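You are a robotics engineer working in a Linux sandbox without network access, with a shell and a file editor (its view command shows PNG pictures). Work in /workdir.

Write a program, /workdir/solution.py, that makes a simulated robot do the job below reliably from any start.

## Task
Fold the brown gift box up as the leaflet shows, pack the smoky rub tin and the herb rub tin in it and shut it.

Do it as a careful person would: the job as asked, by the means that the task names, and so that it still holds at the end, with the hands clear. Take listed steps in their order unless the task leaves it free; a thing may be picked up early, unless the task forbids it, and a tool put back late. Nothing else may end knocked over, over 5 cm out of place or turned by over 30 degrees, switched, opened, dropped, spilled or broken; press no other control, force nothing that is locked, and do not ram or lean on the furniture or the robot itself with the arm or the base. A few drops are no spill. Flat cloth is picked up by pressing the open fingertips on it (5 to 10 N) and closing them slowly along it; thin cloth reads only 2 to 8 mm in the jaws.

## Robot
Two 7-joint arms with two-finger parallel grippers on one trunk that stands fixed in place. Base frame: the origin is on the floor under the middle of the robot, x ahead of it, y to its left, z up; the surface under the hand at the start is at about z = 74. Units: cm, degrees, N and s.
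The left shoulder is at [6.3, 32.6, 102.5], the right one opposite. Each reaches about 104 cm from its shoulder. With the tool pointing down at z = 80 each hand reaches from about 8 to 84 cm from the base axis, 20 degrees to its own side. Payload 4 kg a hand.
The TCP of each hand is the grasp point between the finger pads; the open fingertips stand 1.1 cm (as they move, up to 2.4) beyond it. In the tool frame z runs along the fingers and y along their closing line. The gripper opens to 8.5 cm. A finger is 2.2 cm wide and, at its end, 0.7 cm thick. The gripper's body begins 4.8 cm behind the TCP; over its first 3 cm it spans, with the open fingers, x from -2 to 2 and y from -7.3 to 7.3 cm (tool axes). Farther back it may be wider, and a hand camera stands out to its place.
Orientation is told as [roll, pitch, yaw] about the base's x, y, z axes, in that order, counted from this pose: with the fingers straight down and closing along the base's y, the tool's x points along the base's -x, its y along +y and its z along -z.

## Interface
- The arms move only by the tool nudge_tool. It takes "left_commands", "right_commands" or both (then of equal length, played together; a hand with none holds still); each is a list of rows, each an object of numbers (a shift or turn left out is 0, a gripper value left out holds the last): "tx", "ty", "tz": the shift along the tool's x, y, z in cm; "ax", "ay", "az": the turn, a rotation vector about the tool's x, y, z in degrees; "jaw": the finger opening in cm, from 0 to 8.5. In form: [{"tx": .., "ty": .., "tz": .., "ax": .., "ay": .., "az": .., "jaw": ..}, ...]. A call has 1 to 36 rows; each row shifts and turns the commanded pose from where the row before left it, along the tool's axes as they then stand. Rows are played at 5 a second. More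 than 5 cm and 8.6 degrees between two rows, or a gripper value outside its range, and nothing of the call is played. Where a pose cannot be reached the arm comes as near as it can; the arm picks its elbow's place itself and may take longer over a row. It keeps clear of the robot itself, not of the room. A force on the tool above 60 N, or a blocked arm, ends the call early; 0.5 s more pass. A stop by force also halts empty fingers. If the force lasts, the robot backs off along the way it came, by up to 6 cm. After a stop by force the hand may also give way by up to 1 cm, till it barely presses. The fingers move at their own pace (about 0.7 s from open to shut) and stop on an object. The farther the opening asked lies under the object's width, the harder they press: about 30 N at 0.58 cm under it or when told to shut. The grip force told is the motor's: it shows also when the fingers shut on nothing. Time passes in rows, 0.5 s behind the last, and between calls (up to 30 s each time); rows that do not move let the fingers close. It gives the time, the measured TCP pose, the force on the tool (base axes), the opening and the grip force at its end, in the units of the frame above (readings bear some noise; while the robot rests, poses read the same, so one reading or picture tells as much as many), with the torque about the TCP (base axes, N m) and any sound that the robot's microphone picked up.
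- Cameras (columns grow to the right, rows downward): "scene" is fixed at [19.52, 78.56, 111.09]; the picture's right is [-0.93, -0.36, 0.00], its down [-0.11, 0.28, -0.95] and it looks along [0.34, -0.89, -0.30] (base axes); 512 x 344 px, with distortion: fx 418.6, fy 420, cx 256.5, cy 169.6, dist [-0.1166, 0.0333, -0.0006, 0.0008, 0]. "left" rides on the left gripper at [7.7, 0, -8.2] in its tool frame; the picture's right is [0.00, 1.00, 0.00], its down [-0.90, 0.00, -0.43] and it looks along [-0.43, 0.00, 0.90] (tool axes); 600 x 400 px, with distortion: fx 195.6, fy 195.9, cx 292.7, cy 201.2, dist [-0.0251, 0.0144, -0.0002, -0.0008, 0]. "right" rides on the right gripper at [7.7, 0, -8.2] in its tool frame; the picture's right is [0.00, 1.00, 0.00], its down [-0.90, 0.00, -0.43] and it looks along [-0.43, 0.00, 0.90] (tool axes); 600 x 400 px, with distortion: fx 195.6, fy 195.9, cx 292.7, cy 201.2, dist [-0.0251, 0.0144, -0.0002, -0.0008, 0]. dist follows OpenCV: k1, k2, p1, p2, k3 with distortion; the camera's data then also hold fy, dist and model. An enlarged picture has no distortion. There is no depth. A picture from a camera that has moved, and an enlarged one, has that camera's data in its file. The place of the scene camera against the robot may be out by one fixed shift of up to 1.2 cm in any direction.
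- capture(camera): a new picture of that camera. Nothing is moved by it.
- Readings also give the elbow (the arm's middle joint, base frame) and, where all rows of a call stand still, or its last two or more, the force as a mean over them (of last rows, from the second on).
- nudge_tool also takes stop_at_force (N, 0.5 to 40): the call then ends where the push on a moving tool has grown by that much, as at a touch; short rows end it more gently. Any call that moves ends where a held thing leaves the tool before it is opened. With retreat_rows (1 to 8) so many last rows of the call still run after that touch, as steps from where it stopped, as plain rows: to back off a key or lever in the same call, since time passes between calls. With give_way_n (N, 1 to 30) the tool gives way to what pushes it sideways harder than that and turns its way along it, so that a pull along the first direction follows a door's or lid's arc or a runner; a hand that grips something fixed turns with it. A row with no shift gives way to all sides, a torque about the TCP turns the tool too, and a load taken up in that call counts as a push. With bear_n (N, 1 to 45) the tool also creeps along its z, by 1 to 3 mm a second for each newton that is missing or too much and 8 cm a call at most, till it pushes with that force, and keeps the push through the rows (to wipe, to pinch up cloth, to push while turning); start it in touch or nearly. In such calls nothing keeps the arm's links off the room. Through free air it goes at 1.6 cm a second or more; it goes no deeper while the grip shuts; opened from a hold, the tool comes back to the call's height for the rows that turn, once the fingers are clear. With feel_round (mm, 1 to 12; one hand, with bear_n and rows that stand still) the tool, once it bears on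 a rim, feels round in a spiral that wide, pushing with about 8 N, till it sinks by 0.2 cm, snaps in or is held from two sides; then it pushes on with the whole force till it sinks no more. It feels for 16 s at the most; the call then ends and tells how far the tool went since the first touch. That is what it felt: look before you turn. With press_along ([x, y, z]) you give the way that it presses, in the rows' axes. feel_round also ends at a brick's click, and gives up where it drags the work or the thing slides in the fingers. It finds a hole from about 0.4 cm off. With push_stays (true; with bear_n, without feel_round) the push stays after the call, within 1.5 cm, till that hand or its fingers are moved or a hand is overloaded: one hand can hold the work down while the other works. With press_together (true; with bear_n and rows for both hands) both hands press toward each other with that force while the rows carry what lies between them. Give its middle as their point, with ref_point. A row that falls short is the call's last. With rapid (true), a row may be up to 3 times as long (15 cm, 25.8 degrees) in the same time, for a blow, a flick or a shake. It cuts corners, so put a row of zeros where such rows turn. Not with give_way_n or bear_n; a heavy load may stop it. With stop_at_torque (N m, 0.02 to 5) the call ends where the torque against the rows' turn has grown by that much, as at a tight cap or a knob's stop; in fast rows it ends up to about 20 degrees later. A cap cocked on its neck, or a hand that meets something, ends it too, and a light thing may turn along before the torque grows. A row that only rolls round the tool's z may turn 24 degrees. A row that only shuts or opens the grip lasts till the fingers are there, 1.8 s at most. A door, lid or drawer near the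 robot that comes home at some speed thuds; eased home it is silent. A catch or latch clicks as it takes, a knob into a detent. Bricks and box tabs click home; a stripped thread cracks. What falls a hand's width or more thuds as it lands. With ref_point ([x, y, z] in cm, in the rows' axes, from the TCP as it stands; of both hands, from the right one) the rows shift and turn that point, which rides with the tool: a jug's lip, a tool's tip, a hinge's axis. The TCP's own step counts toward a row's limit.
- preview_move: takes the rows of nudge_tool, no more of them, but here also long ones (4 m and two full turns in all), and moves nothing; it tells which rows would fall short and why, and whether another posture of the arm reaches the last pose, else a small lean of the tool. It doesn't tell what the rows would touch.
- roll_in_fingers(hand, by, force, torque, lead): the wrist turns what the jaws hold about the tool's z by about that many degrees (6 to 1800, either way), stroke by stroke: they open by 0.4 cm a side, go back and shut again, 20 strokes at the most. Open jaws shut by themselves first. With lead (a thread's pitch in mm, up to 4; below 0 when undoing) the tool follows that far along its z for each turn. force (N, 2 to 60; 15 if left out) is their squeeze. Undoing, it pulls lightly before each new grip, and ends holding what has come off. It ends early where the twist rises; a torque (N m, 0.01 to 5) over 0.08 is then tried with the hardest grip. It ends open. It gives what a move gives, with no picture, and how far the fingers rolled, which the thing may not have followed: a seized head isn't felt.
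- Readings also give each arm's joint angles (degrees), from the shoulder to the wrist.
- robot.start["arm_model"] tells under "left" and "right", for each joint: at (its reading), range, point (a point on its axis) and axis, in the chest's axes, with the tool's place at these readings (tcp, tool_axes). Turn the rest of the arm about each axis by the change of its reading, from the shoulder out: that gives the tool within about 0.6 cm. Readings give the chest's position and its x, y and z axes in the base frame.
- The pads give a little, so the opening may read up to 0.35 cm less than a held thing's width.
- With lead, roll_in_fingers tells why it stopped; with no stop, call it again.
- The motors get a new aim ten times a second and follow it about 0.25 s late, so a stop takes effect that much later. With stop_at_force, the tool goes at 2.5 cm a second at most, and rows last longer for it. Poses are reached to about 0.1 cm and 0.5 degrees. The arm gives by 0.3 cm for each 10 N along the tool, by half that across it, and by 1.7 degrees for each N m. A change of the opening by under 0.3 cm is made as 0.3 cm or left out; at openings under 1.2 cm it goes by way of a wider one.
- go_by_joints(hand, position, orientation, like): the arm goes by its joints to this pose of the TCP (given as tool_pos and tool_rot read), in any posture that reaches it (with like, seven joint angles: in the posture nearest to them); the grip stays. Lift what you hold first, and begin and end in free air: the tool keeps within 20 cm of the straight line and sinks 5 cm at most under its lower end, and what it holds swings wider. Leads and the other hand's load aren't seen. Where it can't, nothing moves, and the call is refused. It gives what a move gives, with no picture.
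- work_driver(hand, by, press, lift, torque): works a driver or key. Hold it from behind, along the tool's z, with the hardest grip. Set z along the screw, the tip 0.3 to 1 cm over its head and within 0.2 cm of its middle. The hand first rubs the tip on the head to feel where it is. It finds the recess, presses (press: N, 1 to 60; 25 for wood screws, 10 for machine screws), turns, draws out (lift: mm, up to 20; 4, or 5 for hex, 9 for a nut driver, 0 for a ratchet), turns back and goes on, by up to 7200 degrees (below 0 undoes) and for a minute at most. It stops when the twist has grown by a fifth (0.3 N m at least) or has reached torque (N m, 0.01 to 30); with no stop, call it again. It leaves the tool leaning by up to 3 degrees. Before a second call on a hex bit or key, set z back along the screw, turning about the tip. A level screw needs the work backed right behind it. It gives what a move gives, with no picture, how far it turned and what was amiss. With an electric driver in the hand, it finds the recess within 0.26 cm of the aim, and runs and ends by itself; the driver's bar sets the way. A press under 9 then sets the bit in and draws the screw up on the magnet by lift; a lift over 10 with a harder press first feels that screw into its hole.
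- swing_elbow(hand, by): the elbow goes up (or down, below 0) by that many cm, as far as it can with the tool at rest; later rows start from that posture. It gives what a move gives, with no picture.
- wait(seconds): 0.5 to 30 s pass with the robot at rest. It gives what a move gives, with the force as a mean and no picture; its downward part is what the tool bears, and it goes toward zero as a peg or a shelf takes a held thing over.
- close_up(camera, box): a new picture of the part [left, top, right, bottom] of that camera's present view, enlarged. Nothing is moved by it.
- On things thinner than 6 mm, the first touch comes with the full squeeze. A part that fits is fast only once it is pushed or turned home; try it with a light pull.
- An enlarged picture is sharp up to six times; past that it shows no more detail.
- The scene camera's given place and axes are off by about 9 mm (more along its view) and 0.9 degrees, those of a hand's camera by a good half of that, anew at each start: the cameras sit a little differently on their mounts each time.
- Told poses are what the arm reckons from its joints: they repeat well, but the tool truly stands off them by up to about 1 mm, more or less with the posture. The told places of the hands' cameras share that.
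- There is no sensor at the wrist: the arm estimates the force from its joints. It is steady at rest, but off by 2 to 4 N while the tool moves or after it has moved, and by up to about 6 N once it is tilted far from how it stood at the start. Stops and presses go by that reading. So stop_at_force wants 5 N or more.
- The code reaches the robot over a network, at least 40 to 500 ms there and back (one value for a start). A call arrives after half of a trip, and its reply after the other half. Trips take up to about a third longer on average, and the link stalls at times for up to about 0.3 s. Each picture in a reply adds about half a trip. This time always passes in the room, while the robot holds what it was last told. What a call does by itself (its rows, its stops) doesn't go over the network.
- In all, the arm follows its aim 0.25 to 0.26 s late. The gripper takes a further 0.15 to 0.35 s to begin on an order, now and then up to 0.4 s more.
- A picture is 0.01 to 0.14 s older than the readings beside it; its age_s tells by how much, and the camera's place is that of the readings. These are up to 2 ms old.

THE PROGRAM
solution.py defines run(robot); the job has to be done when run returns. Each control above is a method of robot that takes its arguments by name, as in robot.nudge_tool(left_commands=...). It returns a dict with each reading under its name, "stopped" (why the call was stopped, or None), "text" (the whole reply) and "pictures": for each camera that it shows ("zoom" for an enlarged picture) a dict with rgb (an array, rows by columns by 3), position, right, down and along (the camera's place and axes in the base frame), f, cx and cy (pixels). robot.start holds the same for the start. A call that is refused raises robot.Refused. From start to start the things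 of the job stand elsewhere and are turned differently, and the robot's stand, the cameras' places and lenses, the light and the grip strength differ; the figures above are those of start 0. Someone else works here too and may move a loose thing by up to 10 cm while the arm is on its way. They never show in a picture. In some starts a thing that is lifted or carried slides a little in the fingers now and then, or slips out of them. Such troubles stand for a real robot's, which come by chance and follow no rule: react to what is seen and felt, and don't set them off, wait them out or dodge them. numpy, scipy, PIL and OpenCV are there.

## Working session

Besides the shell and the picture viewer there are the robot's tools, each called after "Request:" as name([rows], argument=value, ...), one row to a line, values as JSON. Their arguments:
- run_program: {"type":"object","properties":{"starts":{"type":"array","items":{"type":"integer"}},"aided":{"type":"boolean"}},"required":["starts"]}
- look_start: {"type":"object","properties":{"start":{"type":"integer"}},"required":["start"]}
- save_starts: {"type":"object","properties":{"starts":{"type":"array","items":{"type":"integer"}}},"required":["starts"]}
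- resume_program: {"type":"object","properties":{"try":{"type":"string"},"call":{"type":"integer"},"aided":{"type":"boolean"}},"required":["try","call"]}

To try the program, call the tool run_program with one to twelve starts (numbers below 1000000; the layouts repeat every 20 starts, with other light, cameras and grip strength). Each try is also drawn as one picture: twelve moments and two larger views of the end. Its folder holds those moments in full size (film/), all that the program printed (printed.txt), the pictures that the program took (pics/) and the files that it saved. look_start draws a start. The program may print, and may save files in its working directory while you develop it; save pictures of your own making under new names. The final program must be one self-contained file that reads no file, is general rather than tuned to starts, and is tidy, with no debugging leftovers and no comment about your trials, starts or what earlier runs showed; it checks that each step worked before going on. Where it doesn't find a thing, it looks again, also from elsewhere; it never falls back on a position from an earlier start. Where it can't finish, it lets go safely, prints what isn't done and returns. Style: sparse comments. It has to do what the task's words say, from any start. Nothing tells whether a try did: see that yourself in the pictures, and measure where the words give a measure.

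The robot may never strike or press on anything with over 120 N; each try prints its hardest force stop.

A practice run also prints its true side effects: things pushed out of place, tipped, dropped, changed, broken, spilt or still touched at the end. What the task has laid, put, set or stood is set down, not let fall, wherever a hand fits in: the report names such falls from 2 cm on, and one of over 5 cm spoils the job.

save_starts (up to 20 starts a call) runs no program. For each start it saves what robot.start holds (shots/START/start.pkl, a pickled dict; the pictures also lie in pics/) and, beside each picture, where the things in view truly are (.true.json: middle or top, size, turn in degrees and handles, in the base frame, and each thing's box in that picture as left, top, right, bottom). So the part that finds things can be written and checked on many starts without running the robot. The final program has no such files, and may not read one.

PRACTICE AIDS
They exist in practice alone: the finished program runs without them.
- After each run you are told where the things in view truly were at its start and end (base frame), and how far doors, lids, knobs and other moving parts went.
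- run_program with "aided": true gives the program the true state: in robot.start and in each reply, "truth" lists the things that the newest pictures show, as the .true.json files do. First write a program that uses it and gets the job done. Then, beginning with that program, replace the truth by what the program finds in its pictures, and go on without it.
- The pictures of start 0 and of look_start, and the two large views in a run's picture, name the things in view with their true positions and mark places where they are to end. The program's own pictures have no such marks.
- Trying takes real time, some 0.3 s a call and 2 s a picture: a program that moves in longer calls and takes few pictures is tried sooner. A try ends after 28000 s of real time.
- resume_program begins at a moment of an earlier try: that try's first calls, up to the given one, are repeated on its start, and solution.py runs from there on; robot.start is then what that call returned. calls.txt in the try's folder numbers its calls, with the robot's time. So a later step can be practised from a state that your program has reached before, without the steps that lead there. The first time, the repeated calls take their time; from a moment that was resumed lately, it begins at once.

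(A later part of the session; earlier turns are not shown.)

```bash
cd /workdir; cat dev/sim.py; ls runs; ls runs/034* runs/034*/* | head -60
```

```text
"""Own rough MuJoCo model of the blank and two floating hands, with the robot's API."""
import math, pickle, copy, numpy as np, mujoco, cv2
from scipy.spatial.transform import Rotation as Rot
from PIL import Image
from ik import ARM
R0=np.diag([-1.,1,-1]); H=('left','right')
def f(*a): return ' '.join(f'{x:.6g}' for b in a for x in np.ravel(b))
def panels():
    P={'floor':(None,None,None,[])}
    def rect(x0,x1,y0,y1): return [(x0,y0),(x1,y0),(x1,y1),(x0,y1)]
    P['floor'][3].append(rect(-7.33,7.33,-5.15,5.15))
    P['front wall']=('floor',(0,-5.15),(-1,0,0),[rect(-8,-1,-10.65,-5.15),rect(1,8,-10.65,-5.15),rect(-1,1,-9.7,-5.15)])
    P['back wall']=('floor',(0,5.15),(1,0,0),[rect(-8,8,5.15,10.65)])
    P['lid']=('back wall',(0,10.65),(1,0,0),[rect(-7.2,7.2,10.65,20.6)])
    t=[(6.65,20.6),(6.65,23.2),(6.3,24.4),(5.6,25.1),(4.5,25.4)]
    P['tuck flap']=('lid',(0,20.6),(1,0,0),[t+[(-x,y) for x,y in t]])
    ear=[(8,5.45),(12.25,5.45),(12.65,5.85),(12.65,8.9),(10.15,10.3),(8,10.45)]
    wing=[(7.2,10.95),(7.9,11.05),(8.65,11.4),(9.4,12),(10.2,12.85),(11,13.95),(11.7,15.15),(11.7,18.45),(7.2,20)]
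    for s,n in((1,'right'),(-1,'left')):
        m=lambda p,k=1:[(s*x,k*y) for x,y in p]; ax=(0,-s,0)
        P['floor'][3].extend([m(rect(7.33,8.32,1.1,5.15)),m(rect(7.33,8.32,-5.15,-1.1)),m(rect(7.9,8.32,-1.1,1.1))])
        P[n+' outer wall']=('floor',(s*8.32,0),ax,[m(rect(8.32,13.83,-5.3,5.3))])
        P[n+' wall top']=(n+' outer wall',(s*13.83,0),ax,[m(rect(13.83,14.52,-4.93,4.93))])
        P[n+' inner wall']=(n+' wall top',(s*14.52,0),ax,[m([(14.52,-4.9),(19.75,-4.65),(19.75,4.65),(14.52,4.9)]),m(rect(19.75,20.03,-1,1))])
        P[n+' front ear']=('front wall',(s*8,-8),ax,[m(ear,-1)])
        P[n+' back ear']=('back wall',(s*8,8),ax,[m(ear)])
        P[n+' lid wing']=('lid',(s*7.2,15),ax,[m(wing)])
    return P
CREASE={'front wall':16,'back wall':16,'lid':14.4,'tuck flap':13.3,'outer wall':10.3,'wall top':9.86,'inner wall':9.8,'front ear':5,'back ear':5,'lid wing':9}
def build(o):
    P=panels(); meshes=[]
    def body(n):
        par,piv,ax,polys=P[n]; s=f'<body name="{n}">'
        s+='<freejoint name="box"/>' if par is None else f'<joint name="{n}" pos="{f(piv[0]/100,piv[1]/100,0)}" axis="{f(ax)}" range="-1.6 3.0" armature="2e-5" damping="0.002" stiffness="0.1"/>'
        for i,p in enumerate(polys):
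            k=f'{n}{i}'; meshes.append(f'<mesh name="{k}" vertex="{f([[x/100,y/100,z] for x,y in p for z in(-.0015,.0015)])}"/>')
            s+=f'<geom name="{k}" type="mesh" mesh="{k}" density="170" friction="{o["card"]}" rgba=".72 .58 .38 1" contype="1" conaffinity="7"/>'
        return s+''.join(body(c) for c in P if P[c][0]==n)+'</body>'
    box=body('floor')
    def prism(name,pts,hx,extra=''):
        meshes.append(f'<mesh name="{name}" vertex="{f([[x,y/100,z/100] for y,z in pts for x in(-hx/100,hx/100)])}"/>')
        return f'<geom name="{name}" type="mesh" mesh="{name}" class="hand" {extra}/>'
    def link(name,a,b,r,hx): return prism(name,[(c[0]+r*math.cos(t),c[1]+r*math.sin(t)) for c in(a,b) for t in np.arange(8)*math.pi/4+.39],hx)
    hands='';eq='';act=''
    for h,ct in zip(H,(2,4)):
        s=f'<body name="{h}" gravcomp="1" childclass="{h}"><freejoint name="{h}"/><inertial pos="0 0 0" mass="2" diaginertia=".01 .01 .01"/>'
        z0=-13.84
        g=lambda n,t,pos,size,x='':f'<geom name="{h}_{n}" type="{t}" pos="{f(np.array(pos)/100)}" size="{f(np.array(size)/100)}" {x}/>'
        s+=g('base','cylinder',(0,0,z0+2.8),(3.75,3.2))+g('palm','box',(0,0,z0+6.6),(1.9,3.0,.8))+g('wrist','cylinder',(0,0,-24),(4.4,10),'rgba=".8 .8 .8 1"')
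        s+=g('cam','box',(7.9,0,-9.5),(1.6,1.6,1.5))+g('mount','box',(5,0,-11),(2.5,1,.6))+g('box2','box',(-5.2,0,-10),(1.4,1.8,2))+g('vis','box',(6,0,-16),(1.6,4.5,1.5),'rgba=".8 .8 .8 1"')
        soft=f'solimp="0.95 0.99 0.001" solref="{o["flex"]} 1"'; lim=soft.replace('solimp','solimplimit').replace('solref','solreflimit')
        I=lambda m,p:f'<inertial mass="{m}" pos="{f(np.array(p)/100)}" diaginertia="3e-6 3e-6 1e-6"/>'
        for k,q in(('a','1 0 0 0'),('b','0 0 0 1')):
            n=h+k; J=lambda j,x:f'<joint name="{n}{j}" axis="1 0 0" {x}/>'
            s+=f'<body quat="{q}" gravcomp="1"><body pos="{f(0,.0306,(z0+5.49)/100)}" gravcomp="1">'+J('d',f'range="0 .83" armature=".005" damping=".1" {lim}')+I(.009,(0,1.8,.1))+link(n+'_driver',(0,0),(3.15,-.37),.6,.5)
            s+=f'<body name="{n}c" pos="0 .0315 -.0037" gravcomp="1">'+J('c',f'range="-1.57 0" armature=".001" stiffness="{o["curl"]/2}" springref="2" damping=".01" {lim}')+I(.014,(0,.3,2.3))+link(n+'_coupler',(0,0),(.61,4.72),.6,1.3)+'</body></body>'
            s+=f'<body pos="{f(0,.0132,(z0+6.09)/100)}" gravcomp="1">'+J('s','range="-.2967 .83" armature=".001" stiffness=".05" springref="2.62" damping=".00125"')+I(.022,(0,1.8,2.1))+link(n+'_spring',(0,0),(3.7,4.4),.6,1.9)
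            s+=f'<body name="{n}f" pos="0 .037 .044" gravcomp="1">'+J('f',f'range="-.8727 .8727" armature=".001" {lim}')+I(.016,(0,.6,1))+prism(n+'_follower',[(-.5,-.3),(1.6,-1.2),(2.3,-.75),(2.2,-.2),(.55,3.4),(.3,3.75),(0,3.75)],.7)
            s+=f'<geom name="{n}_pad" type="box" pos="0 -.0035 .0351" size=".011 .004 .009375" friction="{o["pad"]}" priority="2" rgba=".35 .35 .35 1"/><geom name="{n}_pad2" type="box" pos="0 -.0035 .01635" size=".011 .004 .009375" friction="{o["pad"]-.1}" priority="2" rgba=".35 .35 .35 1"/><site name="{n}" pos="0 -.0075 .0257"/></body></body></body>'
            eq+=f'<connect body1="{n}f" body2="{n}c" anchor="0 .018 -.0065" {soft}/>'
        eq+=f'<joint joint1="{h}ad" joint2="{h}bd" {soft}/>'; hands+=s.replace(' class="hand"','')+'</body>'
    tins=''.join(f'<body name="{n}" pos="{f(np.array(p)/100,.752)}"><freejoint name="{n}"/><geom name="{n}" type="cylinder" size=".0255 .012" mass=".04" friction=".4" rgba="{c} 1" contype="1" conaffinity="7"/></body>' for n,p,c in zip(('smoky rub tin','herb rub tin'),o['tins'],('.9 .4 .2','.4 .8 .3')))
    return f'''<mujoco><compiler angle="radian" boundmass="1e-4" boundinertia="1e-8"/><option timestep="0.001" integrator="implicitfast" cone="elliptic" impratio="10"><flag multiccd="enable"/></option>
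<default><geom solref="0.004 1" solimp=".95 .99 .001"/>{"".join(f'<default class="{h}"><geom contype="{c}" conaffinity="{7-c}" rgba="{r}" friction=".5" density="1000"/></default>' for h,c,r in zip(H,(2,4),(".25 .3 .5 1",".5 .25 .25 1")))}</default>
<asset>{"".join(meshes)}</asset><worldbody><geom name="table" type="plane" pos="0 0 .74" size="2 2 .1" friction="{o["table"]}" rgba=".85 .8 .7 1" contype="1" conaffinity="7"/>{box}{tins}{hands}</worldbody><equality>{eq}</equality></mujoco>''',P
def jaw_of(q): return 2*(1.32+3.7*math.cos(q)-4.4*math.sin(q)-.75)
QS=np.linspace(-.05,.95,200); JS=np.array([jaw_of(q) for q in QS])
class Refused(Exception): pass
class Sim:
    Refused=Refused
    def __init__(s,box=(42,0,-90),**kw):
        s.o=o=dict(flex=.02,curl=.5,card=.5,pad=.7,table=.6,tins=((60,40),(60,-40)),tau=.0072,grip=30,elastic=26); o.update(kw)
        xml,s.P=build(o); s.m=m=mujoco.MjModel.from_xml_string(xml); s.d=d=mujoco.MjData(m)
        q=Rot.from_euler('z',box[2],degrees=True).as_quat()
        d.joint('box').qpos=[box[0]/100,box[1]/100,.7415,q[3],*q[:3]]
        s.names=[n for n in s.P if n!='floor']; s.qa=np.array([m.joint(n).qposadr[0] for n in s.names]); s.ja=np.array([m.joint(n).id for n in s.names])
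        s.ty=np.array([CREASE[n.replace('left ','').replace('right ','')]*o['tau'] for n in s.names]); s.el=math.radians(o['elastic'])
        m.jnt_stiffness[s.ja]=s.ty/s.el
        s.S=dict(rest=np.zeros(len(s.names)),latch={},cmd={},aim={},jaw={},jawaim={},jawpos={},F={},hits={},span={n:[0,0] for n in s.names})
        for h,y in zip(H,(28,-28)):
            s.S['q'+h]=ARM[h].solve(ARM[h].at,np.array([42.,y,105.]),R0,40)[0]; s.put(h,np.array([42.,y,105.]),R0); s.S['jaw'][h]=s.S['jawaim'][h]=s.S['jawpos'][h]=8.5; s.S['F'][h]=np.zeros(3)
        st=pickle.load(open('/workdir/shots/17/start.pkl','rb')); s.model=st['arm_model']
        s.snaps=[]; s.gn=[m.geom(i).name for i in range(m.ngeom)]
        mujoco.mj_forward(m,d); s.start=s.reply(); s.start['arm_model']=s.model
    def set(s,**k):
        for n,v in k.items():
            i=[abbr(x) if ' ' in x else 'L' for x in s.names].index(n); s.S['rest'][i]=s.d.qpos[s.qa[i]]=math.radians(v); s.S['most'][i]=0
        s.run(.5)
    def save(s): return (s.d.qpos.copy(),s.d.qvel.copy(),s.d.time,copy.deepcopy(s.S))
    def load(s,k): s.d.qpos[:],s.d.qvel[:],s.d.time,s.S=k[0],k[1],k[2],copy.deepcopy(k[3]); s.creases(); mujoco.mj_forward(s.m,s.d); s.start=s.reply(); s.start['arm_model']=s.model
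    def put(s,h,p,R):
        q=Rot.from_matrix(R).as_quat(); s.d.joint(h).qpos=[*(p/100),q[3],*q[:3]]; s.S['cmd'][h]=s.S['aim'][h]=(p.copy(),R.copy())
    def pose(s,n): b=s.d.body(n); return b.xpos*100,b.xmat.reshape(3,3).copy()
    def creases(s):
        th=s.d.qpos[s.qa]; r=s.S['rest']; deg=np.degrees(th)
        g=lambda d:np.radians(np.interp(d,[13,134,150,163,172],[0,67,81,91,99],left=0))
        up=np.where(deg>13,g(deg),np.minimum(0,th-math.radians(45))); dn=np.where(deg<-13,-g(-deg),np.maximum(0,th+math.radians(30)))
        r[:]=np.minimum(np.maximum(r,up),dn)
        M=s.S.setdefault('most',np.zeros(len(r))); M[:]=np.maximum(M,np.maximum(np.abs(th),np.abs(r)*1.75+.23)); el=np.maximum(.23,M-g(np.degrees(M)))
        s.m.jnt_stiffness[s.ja]=s.ty/el; s.m.qpos_spring[s.qa]=r
    def run(s,T,targets=None):
        m,d,S=s.m,s.d,s.S; n=max(1,round(T/.005)); fr={h:S['cmd'][h] for h in H}; j0=dict(S['jaw'])
        tg={h:(targets or {}).get(h,(*fr[h],j0[h])) for h in H}
        rv={h:Rot.from_matrix(fr[h][1].T@tg[h][1]).as_rotvec() for h in H}
        e=np.zeros(3); qq=np.zeros(4); qa=np.zeros(4)
        for i in range(n):
            u=(i+1)/n
            for h in H:
                c=S['aim'][h]; p=fr[h][0]+(tg[h][0]-fr[h][0])*u; R=fr[h][1]@cv2.Rodrigues(rv[h]*u)[0]; k=.005/.12
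                p=c[0]+(p-c[0])*k; R=c[1]@cv2.Rodrigues(cv2.Rodrigues(c[1].T@R)[0]*k)[0]; S['aim'][h]=(p,R)
                J=d.joint(h); Rm=d.body(h).xmat.reshape(3,3); err=p/100-J.qpos[:3]
                F=Rm@(np.array([3000,3000,2300])*(Rm.T@err)); S['F'][h]=-F
                tq=34*cv2.Rodrigues(R@Rm.T)[0].ravel()
                d.body(h).xfrc_applied=[*(F-150*J.qvel[:3]),*(tq-1.0*(Rm@J.qvel[3:]))]
                Q=S.setdefault('jq'+h,[]); Q.append(tg[h][2]); want=Q.pop(0) if len(Q)>50 else Q[0]
                S['jawaim'][h]+=(want-S['jawaim'][h])*.005/.08; S['jawpos'][h]+=np.clip(S['jawaim'][h]-S['jawpos'][h],-.06,.06)
                A,B=d.joint(h+'ad'),d.joint(h+'bd'); q=(A.qpos[0]+B.qpos[0])/2; w=jaw_of(q); arm=(3.7*math.sin(q)+4.4*math.cos(q))/100
                S['jawpos'][h]=max(S['jawpos'][h],w-1.0); want=S['jawpos'][h]-(.6 if S['jawpos'][h]<.05 else 0)
                g=np.clip((w-want)*90,-s.o['grip'],s.o['grip']); S['F'][h+'g']=g
                if w<-.2: g=min(g,(w+.3)*200)
                A.qfrc_applied=B.qfrc_applied=g*arm
            s.creases()
            for side,sg in(('left',-1),('right',1)):
                b=d.body(side+' inner wall'); fl=d.body('floor'); Rf=fl.xmat.reshape(3,3)
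                pw=b.xpos+b.xmat.reshape(3,3)@[sg*.2003,0,0]; t=Rf.T@(pw-fl.xpos)*100
                if side not in S['latch'] and abs(abs(t[0])-7.62)<.2 and t[2]<.06: S['latch'][side]=1; S['sound']='click'
                if side in S['latch']:
                    if t[2]>.3: del S['latch'][side]; S['sound']='unlatched'; b.xfrc_applied=0; fl.xfrc_applied=0
                    F=Rf@np.array([0,0,-min(8,max(0,t[2]+.02)*80)]); S['latch'][side]=(F,pw)
                    if t[2]>.3: del S['latch'][side]
            d.body('floor').xfrc_applied=0
            for side,(F,pw) in S['latch'].items():
                b=d.body(side+' inner wall'); b.xfrc_applied=[*F,*np.cross(pw-b.xipos,F)]; fl.xfrc_applied-=np.r_[F,np.cross(pw-fl.xipos,F)]
            mujoco.mj_step(m,d,5)
            if i%10==9: s.note()
        for h in H: S['cmd'][h]=tg[h][:2]; S['jaw'][h]=tg[h][2]
    def note(s):
        fo=np.zeros(6); d=s.d
        for n,a in zip(s.names,np.degrees(d.qpos[s.qa])): sp=s.S['span'][n]; sp[0]=min(sp[0],a); sp[1]=max(sp[1],a)
        for i,(a,b) in enumerate(d.contact.geom):
            a,b=s.gn[a],s.gn[b]
            if '_' in b and '_' not in a: a,b=b,a
            if '_' in a:
                mujoco.mj_contactForce(s.m,d,i,fo)
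                k=a[0].upper()+a.split('_')[1]+':'+(b if '_' in b else abbr(b)); s.S['hits'][k]=max(s.S['hits'].get(k,0),fo[0])
    def hits(s):
        t=' '.join(f'{k}={v:.0f}' for k,v in s.S['hits'].items() if v>.15 and not (k[1:4]=='pad' and k.endswith(':FW') and v<30)); s.S['hits']={}; return t
    def reply(s,stopped=None):
        r={'t':round(s.d.time,1),'stopped':stopped,'text':'','pictures':{},'chest position':[0,0,102.47],'chest axes':np.eye(3).tolist()}
        for h in H:
            p,R=s.pose(h); r[h+'_tool_pos']=np.round(p,2).tolist(); r[h+'_tool_rot']=np.round(Rot.from_matrix(R@R0).as_euler('xyz',degrees=True),1).tolist()
            r[h+'_ft_force']=np.round(s.S['F'][h],1).tolist(); r[h+'_grip_width']=round(float(np.linalg.norm(s.d.site(h+'a').xpos-s.d.site(h+'b').xpos))*100,2); r[h+'_grasp_force']=round(abs(s.S['F'].get(h+'g',0)),1); r[h+'_moment']=[0,0,0]
            r[h+'_joint angles']=np.round(s.S['q'+h],1).tolist()
        if 'sound' in s.S: r['heard']=s.S.pop('sound')
        T=[]
        for n,k in(('brown gift box','floor'),('smoky rub tin',)*2,('herb rub tin',)*2):
            p,R=s.pose(k); T.append(dict(name=n,centre=np.round(p,2).tolist(),yaw=round(math.degrees(math.atan2(R[1,0],R[0,0])),1),tilt=round(math.degrees(math.acos(min(1,R[2,2]))))))
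        r['truth']=T+[dict(name='brown gift box '+n,now=math.degrees(s.d.qpos[a])) for n,a in zip(s.names,s.qa)]
        return r
    def nudge_tool(s,left_commands=None,right_commands=None,stop_at_force=None,**kw):
        C={h:c for h,c in zip(H,(left_commands,right_commands)) if c}; n=len(next(iter(C.values()))); assert 1<=n<=36
        F0={h:s.S['F'][h].copy() for h in C}; stop=None
        for i in range(n):
            tg={}; T=.2
            for h,c in C.items():
                r=c[i]; p,R=s.S['cmd'][h]; t=np.array([r.get(k,0) for k in('tx','ty','tz')]); a=np.array([r.get(k,0) for k in('ax','ay','az')])
                if np.linalg.norm(t)>5 or (np.linalg.norm(a)>8.6 and (abs(a[0])+abs(a[1])>1e-3 or abs(a[2])>24)) or not 0<=r.get('jaw',0)<=8.5: raise Refused(str(r))
                tg[h]=(p+R@t,R@Rot.from_rotvec(a,degrees=True).as_matrix(),r.get('jaw',s.S['jaw'][h]))
                if stop_at_force: T=max(T,np.linalg.norm(t)/2.5)
                if not t.any() and not a.any(): T=max(T,min(1.8,abs(tg[h][2]-s.S['jaw'][h])/12+.45*(tg[h][2]!=s.S['jaw'][h])))
            for h in C: s.track(h,*tg[h][:2])
            k=max(1,round(T/.1)) if stop_at_force else 1; fr=dict(s.S['cmd'])
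            for j in range(1,k+1):
                s.run(T/k,{h:(fr[h][0]+(g[0]-fr[h][0])*j/k,g[1],g[2]) for h,g in tg.items()})
                if any(np.linalg.norm(s.S['F'][h])>60 or stop_at_force and np.linalg.norm(s.S['F'][h]-F0[h])>stop_at_force+2 for h in C): stop=f'force in row {i+1}'; break
            if stop:
                for h in H: s.S['cmd'][h]=s.pose(h)
                break
        s.run(.5); return s.reply(stop)
    def track(s,h,p,R):
        q,e,P=ARM[h].solve(s.S['q'+h],p,R); s.S['q'+h]=q; W=s.S['hits']; k=h[0].upper()
        if e>.3: W[k+'-UNREACH']=max(W.get(k+'-UNREACH',0),e)
        for j in range(7):
            if q[j]<ARM[h].rng[j,0]+3 or q[j]>ARM[h].rng[j,1]-3: W[f'{k}-LIMIT{j+1}']=abs(q[j])
        for j in (4,5,6):
            c=np.hypot(P[j][0],P[j][1])
            if c<24: W[k+'-TRUNK']=min(W.get(k+'-TRUNK',99),c)
    def wait(s,seconds): s.run(seconds); return s.reply()
    def capture(s,camera): return s.reply()
    def go_by_joints(s,hand,position,orientation,like=None):
        s.put(hand,np.array(position,float),Rot.from_euler('xyz',orientation,degrees=True).as_matrix()@R0)
        s.S['q'+hand]=ARM[hand].solve(s.S['q'+hand] if like is None else like,*s.S['cmd'][hand],60)[0]
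        s.run(1); return s.reply()
    def render(s,az,el,at=(0,0,4),half=17,W=390,Hh=300):
        p,R=s.pose('floor'); R=Rot.from_euler('z',math.atan2(R[1,0],R[0,0])).as_matrix(); c=(p+R@np.array(at,float))/100
        a,e=math.radians(az),math.radians(el); fw=-R@np.array([math.sin(a)*math.cos(e),-math.cos(a)*math.cos(e),math.sin(e)]); rt=R@np.array([math.cos(a),math.sin(a),0]); dn=np.cross(fw,rt)
        m,d=s.m,s.d; zb=np.full((Hh,W),1e9); im=np.full((Hh,W,3),235,np.uint8); ids=np.full((Hh,W),-1); k=W/2/(half/100); B=np.array([rt,dn,fw])
        if not hasattr(s,'hulls'):
            from scipy.spatial import ConvexHull
            s.hulls={}
            for g in range(1,m.ngeom):
                t,z=m.geom_type[g],m.geom_size[g]
                if t==7: i=m.geom_dataid[g]; V=m.mesh_vert[m.mesh_vertadr[i]:][:m.mesh_vertnum[i]].astype(float)
                elif t==6: V=np.array([[x,y,w] for x in(-1,1) for y in(-1,1) for w in(-1,1)])*z
                else: V=np.array([[z[0]*math.cos(u),z[0]*math.sin(u),w*z[1]] for u in np.arange(14)*math.pi/7 for w in(-1,1)])
                hl=ConvexHull(V); s.hulls[g]=(V,hl.simplices,hl.equations[:,:3])
        y0=int(Hh/2+k*((np.array([c[0],c[1],.74])-c)@dn))
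        if el<3: im[y0:]=205
        for g,(V,F,N) in s.hulls.items():
            Rg=d.geom_xmat[g].reshape(3,3); Q=(V@Rg.T+d.geom_xpos[g]-c)@B.T*k+[W/2,Hh/2,0]; Nn=N@Rg.T@B.T
            for tri,n in zip(F,Nn):
                if n[2]>-1e-3: continue
                q=Q[tri]; x0,y0=np.maximum(np.floor(q.min(0)[:2]).astype(int),0); x1,y1=np.minimum(np.ceil(q.max(0)[:2]).astype(int)+1,(W,Hh))
                if x1<=x0 or y1<=y0: continue
                mk=np.zeros((y1-y0,x1-x0),np.uint8); cv2.fillConvexPoly(mk,np.round((q[:,:2]-[x0,y0])*16).astype(np.int32),1,8,4)
                z=np.clip(q[0,2]-(n[0]*(np.arange(x0,x1)-q[0,0])[None]+n[1]*(np.arange(y0,y1)-q[0,1])[:,None])/n[2],q[:,2].min(),q[:,2].max())
                w=(mk>0)&(z<zb[y0:y1,x0:x1]); zb[y0:y1,x0:x1][w]=z[w]; ids[y0:y1,x0:x1][w]=m.geom_bodyid[g]
                im[y0:y1,x0:x1][w]=np.clip(m.geom_rgba[g,:3]*255*(.62+.55*(n@[-.35,-.5,-.79])),0,255)
        ed=(ids!=np.roll(ids,1,0))|(ids!=np.roll(ids,1,1)); im[ed]=im[ed]//3
        return im
    def snap(s,tag,views=((25,25),),**kw):
        for v in views:
            im=s.render(*v,**kw); cv2.putText(im,str(tag),(4,14),0,.5,(200,0,0),1); s.snaps.append(im)
    def sheet(s,cols=4):
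        I=list(s.snaps)
        if not I: return
        while len(I)%cols: I.append(I[0]*0+255)
        Image.fromarray(np.vstack([np.hstack(I[i:i+cols]) for i in range(0,len(I),cols)])).save('/workdir/tmp/a.png')
def abbr(n): return ''.join(w[0] for w in n.split()).upper() if ' ' in n else n.rstrip('0123456789')
002_start0
003_start17
004_start17
005_start17
006_start17
007_start17
008_start17
009_start17
010_start17
011_start17
012_start17
013_start17
014_start17
015_start17
016_start1
016_start11
016_start12
016_start4
018_start29
018_start49
018_start69
018_start9
019_start29
020_start29
020_start49
020_start9
021_start29
021_start49
021_start69
021_start9
022_start29
022_start49
022_start69
022_start9
023_start29
024_start29
024_start49
024_start9
025_start49
026_start29
026_start49
026_start9
027_start29
027_start49
028_start1
028_start17
028_start4
029_start17
030_start17
031_start17
032_start17
033_start17
034_start17
runs/034_start17/aims.txt
runs/034_start17/calls.txt
runs/034_start17/film.png
runs/034_start17/log.txt
runs/034_start17/printed.txt
runs/034_start17/solution.py

runs/034_start17:
aims.txt
calls.txt
film
film.png
log.txt
pics
printed.txt
solution.py

runs/034_start17/film:
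00_211s.png
01_237s.png
02_250s.png
03_278s.png
04_293s.png
05_333s.png
06_350s.png
07_390s.png
08_413s.png
09_459s.png
10_489s.png
11_526s.png

runs/034_start17/pics:
176_scene.json
176_scene.png
177_zoom.json
177_zoom.png
204_zoom.json
204_zoom.png
219_zoom.json
219_zoom.png
226_zoom.json
226_zoom.png
237_zoom.json
237_zoom.png
239_zoom.json
239_zoom.png
244_zoom.json
244_zoom.png
```

```bash
cd /workdir; cat runs/034_start17/log.txt; echo; tail -n 45 runs/033_start17/log.txt; echo; cat runs/030_start17/log.txt | head -70
```

```text
packtin1 341s RWT=79 ROW=90 RFE=89 RIW=100 RBE=89 L=-28 FW=90 BW=89 LWT=77 LOW=90 LFE=90 LBE=90 box(47.6,-9.7,-0.1) -89 t0 L:F-2,3,-1 w8.08 R:F0,0,-1 w3.00 
packtin2 343s  L:w5.00 
packtin3 350s LIW=102 
packtin4 352s  L:w5.72 
packtin5 354s  
packtin6 378s  R:w8.04 
packtin7 380s  R:w5.00 
packtin8 387s  
packtin9 388s  R:w5.72 
packtin10 390s  
[-2.89432259  0.35056629  1.5       ] [2.90130356 0.04937279 1.5       ]
takelid1 415s  L:w3.00 
takelid2 418s L=-13 BW=91 box(47.6,-9.8,-0.1) -91 t0 L:F2,1,6 w0.28 
foldwing1 429s RLW=172 R:w0.00 
foldwing2 432s RLW=89 
droplid1 433s L=-24 L:F-2,0,1 w3.00 
droplid2 435s  
takelid1 454s  R:w3.04 
takelid2 456s L=-14 R:w0.32 
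foldwing1 464s LLW=163 L:w0.00 
foldwing2 466s LLW=85 
bendtuck1 472s box(45.1,-21.1,-0.1) -45 t0 
bendtuck2 475s L=-19 R:w1.80 
bendtuck3 477s L=-17 R:w0.28 
bendtuck4 482s TF=113 L=-30 box(44.6,-20.9,-0.1) -45 t0 
bendtuck5 489s TF=28 L=57 LLW=88 
bendtuck6 492s TF=51 L=25 LLW=85 box(45.0,-20.7,-0.1) -45 t0 R:w3.00 
bendtuck7 494s  
tuckin1 499s  
tuckin2 507s TF=86 L=49 LLW=88 R:w4.52 
tuckin3 509s TF=107 L=53 
tuckin4 511s L=64 R:q4=138 
tuckin5 514s TF=88 L=91 LWT=79 box(44.2,-21.3,-0.1) -44 t0 R:F0,0,5 
tuckin6 516s  R:F-1,1,-3 
tuckin7 517s  
RLW=89 RWT=79 ROW=90 RFE=89 RIW=100 RBE=90 TF=88 L=91 FW=88 BW=91 LWT=79 LLW=89 LOW=90 LFE=89 LBE=90 LIW=100 box(44.2,-21.3,-0.1) -44 t0

run1 217s RWT=83 RIW=68 FW=90 RFE=90 ROW=90 RBE=90 BW=83 L=-29 LBE=-38 box(48.2,-9.6,-0.1) -89 t0 L:F-1,1,13 w0.28 R:F-1,1,0 w3.28 
lockinnewall1 218s RWT=87 RIW=71 R:w2.68 
lockinnewall2 221s RWT=68 RIW=111 LOW=2 box(48.4,-9.8,0.3) -89 t3 R:F-1,-1,-12 w1.00 
  TEXT ['heard: click']
  KEY heard click
lockinnewall3 224s RWT=80 RIW=100 box(48.4,-9.6,-0.1) -88 t0 R:F-5,-6,20 e1.1 
lockinnewall4 226s BW=88 R:F-1,0,-2 w2.96 
lockinnewall5 228s  
drophand1 230s LOW=1 box(47.8,-9.7,-0.1) -89 t0 L:F-2,2,1 w3.00 e0.8 
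drophand2 232s  L:e0.7 
RWT=79 RIW=100 FW=90 RFE=90 ROW=90 RBE=89 BW=88 L=-29 LBE=-38 box(47.8,-9.7,-0.1) -89 t0
takehand1 252s  L:F0,1,1 w3.00 R:F0,0,0 w4.08 
takehand2 254s box(47.5,-9.7,1.2) -89 t13 R:w0.28 
foldside1 255s box(47.8,-9.6,0.0) -89 t0 
foldear1 264s LBE=161 L:w0.00 R:F0,4,11 
foldear2 267s LBE=83 
foldear3 275s LFE=163 
foldear4 277s LFE=82 
raisside1 283s box(47.6,-10.0,2.8) -89 t15 R:F1,1,-1 
raisside2 285s  
raisside3 287s LOW=12 LWT=7 LIW=6 box(47.8,-9.6,0.0) -89 t0 R:F-2,3,11 
raisside4 290s LFE=90 LOW=90 LWT=1 LBE=90 LIW=1 
raisside5 293s LOW=88 LWT=3 
rollinnewall1 297s LOW=90 LWT=80 LIW=10 L:w4.76 
rollinnewall2 300s LWT=99 LIW=49 L:w3.24 
lockinnewall1 301s LIW=58 L:w2.60 
lockinnewall2 304s LWT=70 LIW=110 box(48.0,-9.5,0.5) -89 t3 L:F0,4,-12 w1.00 e0.6 R:e0.6 
lockinnewall3 307s box(48.0,-9.8,-0.1) -89 t0 L:F-5,10,17 e1.2 
lockinnewall4 309s LWT=76 LIW=103 L:F1,2,1 w3.04 
lockinnewall5 311s  
drophand1 313s box(47.6,-9.7,-0.1) -89 t0 R:F0,0,0 w3.00 
drophand2 315s  
RWT=79 RIW=100 FW=90 RFE=89 ROW=90 RBE=89 LFE=90 LOW=90 BW=89 LWT=77 L=-28 LBE=90 LIW=102 box(47.6,-9.7,-0.1) -89 t0

160
fold_back_wall1 t92.7 FW=36 box(44.2,3.9,5.3) -169 t8 L:F-2,1,1 w0.28 g31 e0.3 q[-56  88 -70 125  67  13 126] R:F1,2,0 w8.08 g0 e0.1 q[-32  60 -11  88 -42  85  60] 
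fold_back_wall2 t95.0 FW=37 box(44.1,4.1,5.2) -169 t8 L:F-3,3,-1 w0.28 g31 e0.5 q[-56  88 -70 124  67  14 127] R:F3,-4,2 w8.08 g0 e0.2 q[-25  63 -16 100 -50  69  66] 
fold_back_wall3 t97.5 FW=30 BW=5 TF=2 L=12 box(44.2,3.8,4.8) -169 t1 L:F-2,-3,-2 w0.32 g31 e0.3 q[-56  88 -70 125  67  13 126] R:F2,4,2 w0.32 g31 e0.2 q[-26  63 -16 100 -49  70  66] 
fold_back_wall4 t99.7 FW=89 LOW=2 BW=13 L=23 box(44.2,4.3,0.8) -169 t9 L:F-5,6,12 w0.32 g31 e0.4 q[ -8  50 -51 110  53  39  96] R:F2,-3,1 w0.32 g31 e0.3 q[-10  42 -11 109 -48  53  50] 
fold_back_wall5 t104.2 FW=83 BW=69 L=18 box(44.2,4.2,0.2) -169 t3 L:F-4,7,13 w0.32 g31 e0.4 q[ -8  50 -51 110  53  39  96] R:F2,-4,0 w0.32 g31 e0.4 q[ 45  30  10  95  -8  55 -20] 
fold_back_wall6 t107.2 FW=60 BW=122 TF=-3 L=-23 box(44.2,4.1,-0.1) -169 t0 L:F-6,6,15 w0.32 g31 e0.4 q[-25  54 -52 122  62  13 100] R:F1,-3,5 w0.36 g31 e0.7 q[ 58  38  15  84  -4  63 -33] 
fold_back_wall7 t110.1 FW=60 BW=141 LBE=-7 RBE=-7 TF=-5 L=-38 box(44.2,4.1,-0.1) -169 t0 L:F-6,5,14 w0.32 g32 e0.4 q[-25  54 -52 121  62  13 100] R:F0,-1,16 w0.4 g32 e1.3 q[ 60  41  15  81  -3  64 -35] 
fold_back_wall8 t114.0 FW=76 BW=86 L=-4 box(44.2,3.9,0.1) -169 t1 L:F-4,2,8 w0.32 g31 e0.3 q[-12  51 -52 113  55  32  97] R:F2,2,-1 w0.32 g31 e0.3 q[ 43  28  10  97 -12  52 -16] 
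fold_back_wall9 t115.6 FW=75 BW=88 L=-9 box(44.3,3.9,0.0) -168 t0 L:F-2,2,8 w0.32 g31 e0.3 q[-12  51 -52 113  55  32  96] R:F-3,0,-1 w3.0 g0 e0.1 q[ 42  29   9  97 -12  53 -15] 
fold_back_wall10 t117.5 FW=75 BW=71 L=-12 box(44.3,4.0,0.0) -168 t0 L:F-4,4,10 w0.28 g31 e0.3 q[-12  50 -52 113  55  32  96] 
carry1 t135.3 FW=70 BW=64 L=-13 box(47.1,-9.7,-0.1) -90 t0 L:F-5,8,15 w0.28 g31 e0.3 q[ 55  44  -6 101  43  33  -5] 
drop_handle1 t137.6 FW=58 BW=64 L=-14 box(47.2,-9.7,-0.1) -90 t0 L:F-1,2,2 w3.0 g0 e0.5 q[ 71  45   9 107  55  25 -25] 
drop_handle2 t139.4 FW=58 BW=64 L=-14 box(47.2,-9.7,-0.1) -90 t0 L:F-2,3,1 w3.0 g0 e0.4 q[ 72  37   4 108  49  34 -20] 
take_handle1 t145.5 FW=58 BW=64 L=-14 box(47.2,-9.7,-0.1) -90 t0 L:F-1,3,2 w4.0 g0 e0.5 q[ 26  44 -21 124  -3 -18  61] 
take_handle2 t147.8 FW=72 BW=64 L=-14 box(46.7,-9.8,-0.1) -90 t0 L:F0,1,4 w0.28 g31 e0.4 q[ 26  44 -21 124  -3 -18  61] 
fold_side1 t149.2 FW=90 BW=64 L=-14 box(46.8,-9.9,0.0) -91 t0 L:F-4,-2,10 w0.28 g31 e0.2 q[ 10  50 -34 109   0  11  59] 
fold_ear1 t173.4 FW=90 BW=63 RBE=144 L=-14 box(46.9,-9.8,0.0) -90 t0 L:F-2,0,12 w0.28 g31 e0.1 q[ 11  49 -34 109   0  11  59] R:F-1,-1,0 w0.0 g29 e0.1 q[ -25   48  -39  121  -30    4 -154] 
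fold_ear2 t176.9 FW=90 BW=61 RBE=75 L=-14 box(46.9,-9.8,0.0) -91 t0 L:F-1,0,11 w0.28 g30 e0.1 q[ 11  50 -34 109   0  12  59] R:F0,0,1 w0.0 g29 e0.1 q[ -38   50  -30   96  -22   56 -149] 
fold_ear3 t185.3 FW=90 RFE=154 BW=61 RBE=75 L=-14 box(46.8,-9.8,0.0) -91 t0 L:F-2,-2,11 w0.32 g31 e0.1 q[ 11  50 -34 109   0  12  59] R:F2,0,-1 w0.0 g29 e0.0 q[ -12   44  -19  114  -34   32 -151] 
fold_ear4 t187.6 FW=90 RFE=82 BW=61 RBE=75 L=-14 box(46.9,-9.8,-0.1) -91 t0 L:F-2,1,11 w0.28 g31 e0.1 q[ 11  50 -34 109   0  12  59] R:F1,1,0 w0.0 g29 e0.1 q[ -44   43  -28  116  -34   44 -132] 
raise_side1 t190.6 FW=56 LOW=3 RFE=82 LWT=2 BW=61 RBE=75 L=-14 box(46.6,-9.7,1.6) -91 t7 L:F1,1,2 w0.28 g31 e0.5 q[ 31  47 -18 136  -3 -46  62] R:F1,2,0 w0.0 g28 e0.1 q[ -50   60  -25  104  -30   48 -123] 
raise_side2 t192.7 FW=56 LOW=3 RFE=82 LWT=2 BW=61 RBE=75 L=-14 box(46.6,-9.7,1.6) -91 t7 L:F0,0,2 w0.28 g30 e0.5 q[ 32  47 -18 136  -3 -46  62] R:F2,0,0 w0.0 g29 e0.1 q[ -48   60  -28  108  -33   42 -124] 
raise_side3 t195.6 FW=90 RFE=82 BW=61 ROW=10 RWT=6 RBE=75 RIW=6 L=-14 box(46.8,-9.8,0.0) -90 t0 L:F-4,2,10 w0.28 g30 e0.2 q[ 10  50 -34 109   1  11  59] R:F1,1,0 w0.0 g29 e0.1 q[ -48   60  -28  108  -33   42 -123] 
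raise_side4 t199.4 FW=90 RFE=89 BW=61 ROW=86 RWT=4 RBE=87 RIW=3 L=-14 box(47.0,-9.8,-0.1) -90 t0 L:F0,3,7 w0.28 g31 e0.2 q[ 10  50 -34 109   1  11  59] R:F1,1,0 w0.0 g29 e0.2 q[ -37   41  -36  122  -46   26 -131] 
roll_inner_wall1 t202.9 FW=90 RFE=90 BW=61 ROW=90 RWT=64 RBE=96 RIW=29 L=-14 box(47.0,-9.8,0.0) -90 t0 L:F0,3,7 w0.28 g31 e0.2 q[ 11  50 -34 109   1  11  59] R:F0,0,2 w4.8 g1 e0.1 q[ -17   37  -29  126  -49    8 -139] 
roll_inner_wall2 t205.8 FW=90 RFE=89 BW=62 ROW=88 RWT=58 RBE=88 RIW=84 L=-14 box(47.0,-9.9,-0.1) -91 t0 L:F-1,0,10 w0.32 g31 e0.1 q[ 10  50 -34 109   1  10  59] R:F-1,2,1 w3.4 g1 e0.1 q[  16   33    0  125  -45   10 -154] 
roll_inner_wall3 t208.1 FW=90 RFE=90 BW=62 ROW=90 RWT=54 RBE=90 RIW=117 L=-14 box(46.9,-10.1,-0.1) -90 t0 L:F-1,-6,8 w0.28 g31 e0.2 q[ 10  50 -35 109   1  10  59] R:F-2,6,2 w1.4 g32 e0.3 q[  46   36   31  122  -46   19 -160] 
roll_inner_wall4 t210.2 FW=90 RFE=90 BW=63 ROW=90 RWT=56 RBE=90 RIW=118 L=-14 box(46.9,-10.1,-0.1) -90 t0 L:F0,-7,5 w0.28 g31 e0.2 q[ 10  50 -35 109   1  10  59] R:F-11,1,44 w1.28 g29 e1.9 q[  47   37   32  122  -50   20 -156] 
roll_inner_wall5 t214.7 FW=90 RFE=89 BW=64 ROW=89 RWT=47 RBE=89 RIW=108 L=-14 box(47.0,-10.1,-0.1) -90 t0 L:F0,-6,5 w0.28 g31 e0.2 q[ 10  50 -35 109   1  10  59] R:F-2,7,11 w3.12 g4 e0.7 q[  47   37   32  122  -50   20 -155] 
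roll_inner_wall6 t216.1 FW=90 RFE=86 BW=64 ROW=51 RWT=32 RBE=75 RIW=67 L=-14 box(46.9,-10.0,0.0) -91 t0 L:F-1,-2,8 w0.28 g31 e0.1 q[ 10  50 -35 109   1  10  59] R:F-1,1,-1 w3.0 g0 e0.2 q[  63   27   52  121  -34   34 -170] 
drop_handle1 t218.0 FW=69 RFE=82 BW=64 ROW=50 RWT=32 RBE=75 RIW=66 L=-14 box(47.2,-9.8,0.0) -91 t0 L:F0,2,3 w3.0 g0 e0.4 q[ 11  49 -33 111   1   8  59] R:F0,0,-1 w3.0 g0 e0.2 q[  64   27   52  121  -33   34 -170] 
drop_handle2 t219.7 FW=65 RFE=82 BW=64 ROW=50 RWT=32 RBE=75 RIW=66 L=-14 box(47.2,-9.6,-0.1) -93 t0 L:F-3,2,2 w3.0 g0 e0.5 q[  3  41 -39 113   0  16  60] R:F0,0,-1 w3.0 g0 e0.2 q[  63   27   52  121  -33   34 -170] 
take_handle1 t254.1 FW=65 RFE=86 BW=63 ROW=57 RWT=33 RBE=86 RIW=82 L=-15 box(47.7,-9.6,-0.1) -92 t0 R:F-3,2,11 w4.04 g2 e0.5 q[-33  61 -62 140 -44 -30 139] 
take_handle2 t256.8 FW=71 RFE=82 BW=62 ROW=54 RWT=35 RBE=75 RIW=80 L=-15 box(47.3,-9.4,0.0) -90 t0 R:F3,2,8 w0.32 g31 e0.3 q[-34  62 -62 140 -44 -30 141] 
fold_side1 t258.5 FW=81 RFE=82 BW=62 ROW=56 RWT=15 RBE=74 RIW=100 L=-15 box(47.5,-9.4,0.2) -89 t3 R:F-6,4,28 w0.32 g30 e1.4 q[-11  40 -24 126 -58  16 142] 
fold_ear1 t267.0 FW=81 RFE=82 BW=63 ROW=55 LBE=141 RWT=19 RBE=75 RIW=97 L=-15 box(47.6,-9.5,0.1) -88 t2 L:F-2,1,2 w0.0 g29 e0.3 q[ 12  47 -26 111  20  -1 130] R:F-4,0,26 w0.4 g32 e1.3 q[-10  39 -23 126 -58  16 140] 
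fold_ear2 t270.3 FW=81 RFE=82 BW=63 ROW=55 LBE=75 RWT=19 RBE=75 RIW=97 L=-15 box(47.7,-9.5,0.1) -88 t2 L:F-1,-1,1 w0.0 g28 e0.2 q[-32  66 -66 102  25  35 152] R:F-4,0,24 w0.4 g32 e1.3 q[-10  39 -23 126 -58  16 141] 
  KEY left hand out of reach, approached as far as the arm can row 4 (row 4: joint 4 at its end (1 is at the shoulder); short by 0.8 cm and 1.0 degrees)
fold_ear3 t278.0 FW=81 LFE=156 RFE=82 BW=64 ROW=55 LBE=75 RWT=19 RBE=75 RIW=96 L=-15 box(47.7,-9.5,0.1) -87 t2 L:F2,3,0 w0.0 g29 e1.0 q[ -4  58 -53 100  31  28 129] R:F-4,0,25 w0.4 g32 e1.3 q[-10  39 -22 126 -58  16 141] 
fold_ear4 t280.3 FW=81 LFE=79 RFE=82 BW=64 ROW=55 LBE=75 RWT=19 RBE=75 RIW=96 L=-15 box(47.8,-9.5,0.1) -88 t2 L:F0,-1,0 w0.0 g29 e1.2 q[-35  59 -66 119  33  18 140] R:F-2,-1,22 w0.4 g32 e1.3 q[-10  39 -22 126 -58  16 140] 
  KEY right hand out of reach, approached as far as the arm can row 7 (row 7: joint 4 at its end (1 is at the shoulder); short by 0.3 cm and 4.0 degrees)
raise_side1 t283.9 FW=65 LFE=79 RFE=82 BW=62 ROW=51 LBE=74 RWT=32 RBE=75 RIW=67 L=-15 box(47.4,-9.3,0.0) -89 t0 L:F-1,0,2 w0.0 g29 e2.6 q[-48  76 -66 116  40  21 153] R:F2,0,11 w0.32 g31 e1.5 q[-36  80 -78 145 -49 -57 153] 
raise_side2 t286.0 FW=65 LFE=79 RFE=82 BW=62 ROW=51 LBE=74 RWT=32 RBE=75 RIW=67 L=-15 box(47.4,-9.3,0.0) -89 t0 L:F0,1,2 w0.0 g29 e2.5 q[-41  74 -63 117  41  14 148] R:F2,0,12 w0.32 g31 e1.5 q[-36  80 -78 145 -49 -57 153] 
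raise_side3 t290.2 FW=81 LFE=79 RFE=81 BW=62 ROW=46 LBE=74 RWT=32 RBE=75 RIW=69 L=-15 box(47.7,-9.3,0.2) -87 t3 L:F1,0,1 w0.0 g29 e2.6 q[-41  74 -63 117  41  14 148] R:F3,-3,41 w0.52 g33 e0.9 q[  0  38 -12 123 -51  21 128] 
raise_side4 t294.9 FW=81 LFE=79 RFE=81 BW=62 ROW=46 LBE=74 RWT=32 RBE=75 RIW=69 L=-15 box(47.7,-9.3,0.2) -86 t3 L:F-1,2,0 w0.0 g29 e2.4 q[-18  48 -56 116  31   8 129] R:F1,-4,41 w0.56 g33 e0.9 q[  0  38 -12 123 -51  21 128] 
roll_inner_wall1 t298.4 FW=81 LFE=79 RFE=81 BW=62 ROW=46 LBE=74 RWT=32 RBE=75 RIW=69 L=-15 box(47.7,-9.3,0.2) -86 t3 L:F-2,0,1 w4.76 g0 e2.3 q[ 12  39 -31 111  26  12 122] R:F2,-3,39 w0.56 g34 e0.9 q[  0  38 -12 123 -51  21 128] 
roll_inner_wall2 t301.3 FW=82 LFE=82 RFE=81 BW=62 ROW=46 LBE=74 RWT=32 RBE=75 RIW=70 L=-15 box(47.7,-9.3,0.2) -86 t3 L:F-1,0,5 w3.36 g0 e2.7 q[ 28  40 -20 103  28  26 115] R:F5,-4,37 w0.52 g34 e0.9 q[  0  38 -12 123 -51  21 128] 
roll_inner_wall3 t304.5 FW=82 LFE=88 RFE=81 BW=62 ROW=46 LBE=74 RWT=32 RBE=75 RIW=70 L=-15 box(47.7,-9.3,0.2) -86 t3 L:F0,3,11 w0.0 g29 e2.9 q[ 36  42 -15  96  30  40 112] R:F7,-4,34 w0.56 g34 e0.9 q[  0  38 -12 123 -51  21 128] 
roll_inner_wall4 t306.6 FW=82 LFE=79 RFE=81 BW=62 ROW=44 LBE=74 RWT=32 RBE=75 RIW=70 L=-15 box(47.3,-9.2,0.2) -84 t2 L:F-3,2,2 w0.0 g28 e2.4 q[ 36  44 -14  96  32  37 110] R:F-3,-4,42 w0.6 g34 e0.7 q[  0  38 -12 123 -51  21 128] 
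roll_inner_wall5 t310.1 FW=82 LFE=78 RFE=81 BW=62 ROW=44 LBE=74 RWT=32 RBE=75 RIW=71 L=-15 box(47.3,-9.2,0.1) -84 t2 L:F0,2,1 w3.0 g0 e2.4 q[ 36  43 -15  96  31  38 111] R:F-2,-4,41 w0.6 g34 e0.7 q[  0  38 -12 123 -51  21 128] 
roll_inner_wall6 t311.7 FW=82 LFE=78 RFE=81 BW=62 ROW=44 LBE=74 RWT=32 RBE=75 RIW=71 L=-15 box(47.4,-9.2,0.1) -83 t2 L:F-1,2,0 w3.0 g0 e2.5 q[ 35  33 -18  94  25  50 116] R:F-3,-4,40 w0.6 g35 e0.8 q[  0  38 -12 123 -51  21 128] 
drop_handle1 t313.8 FW=67 LFE=78 RFE=81 BW=62 ROW=36 LBE=74 RWT=33 RBE=75 RIW=71 L=-15 box(47.5,-9.2,-0.1) -81 t0 L:F-1,2,1 w3.0 g0 e2.4 q[ 35  33 -18  94  25  50 116] R:F2,-3,9 w3.12 g2 e1.7 q[  4  41  -8 118 -45  28 122] 
drop_handle2 t315.5 FW=65 LFE=78 RFE=81 BW=62 ROW=40 LBE=74 RWT=31 RBE=75 RIW=65 L=-15 box(47.5,-9.3,-0.1) -81 t0 L:F-1,3,1 w3.0 g0 e2.4 q[ 35  33 -18  94  25  50 116] R:F0,0,0 w3.0 g0 e2.0 q[  3  33  -3 117 -38  39 116] 
```

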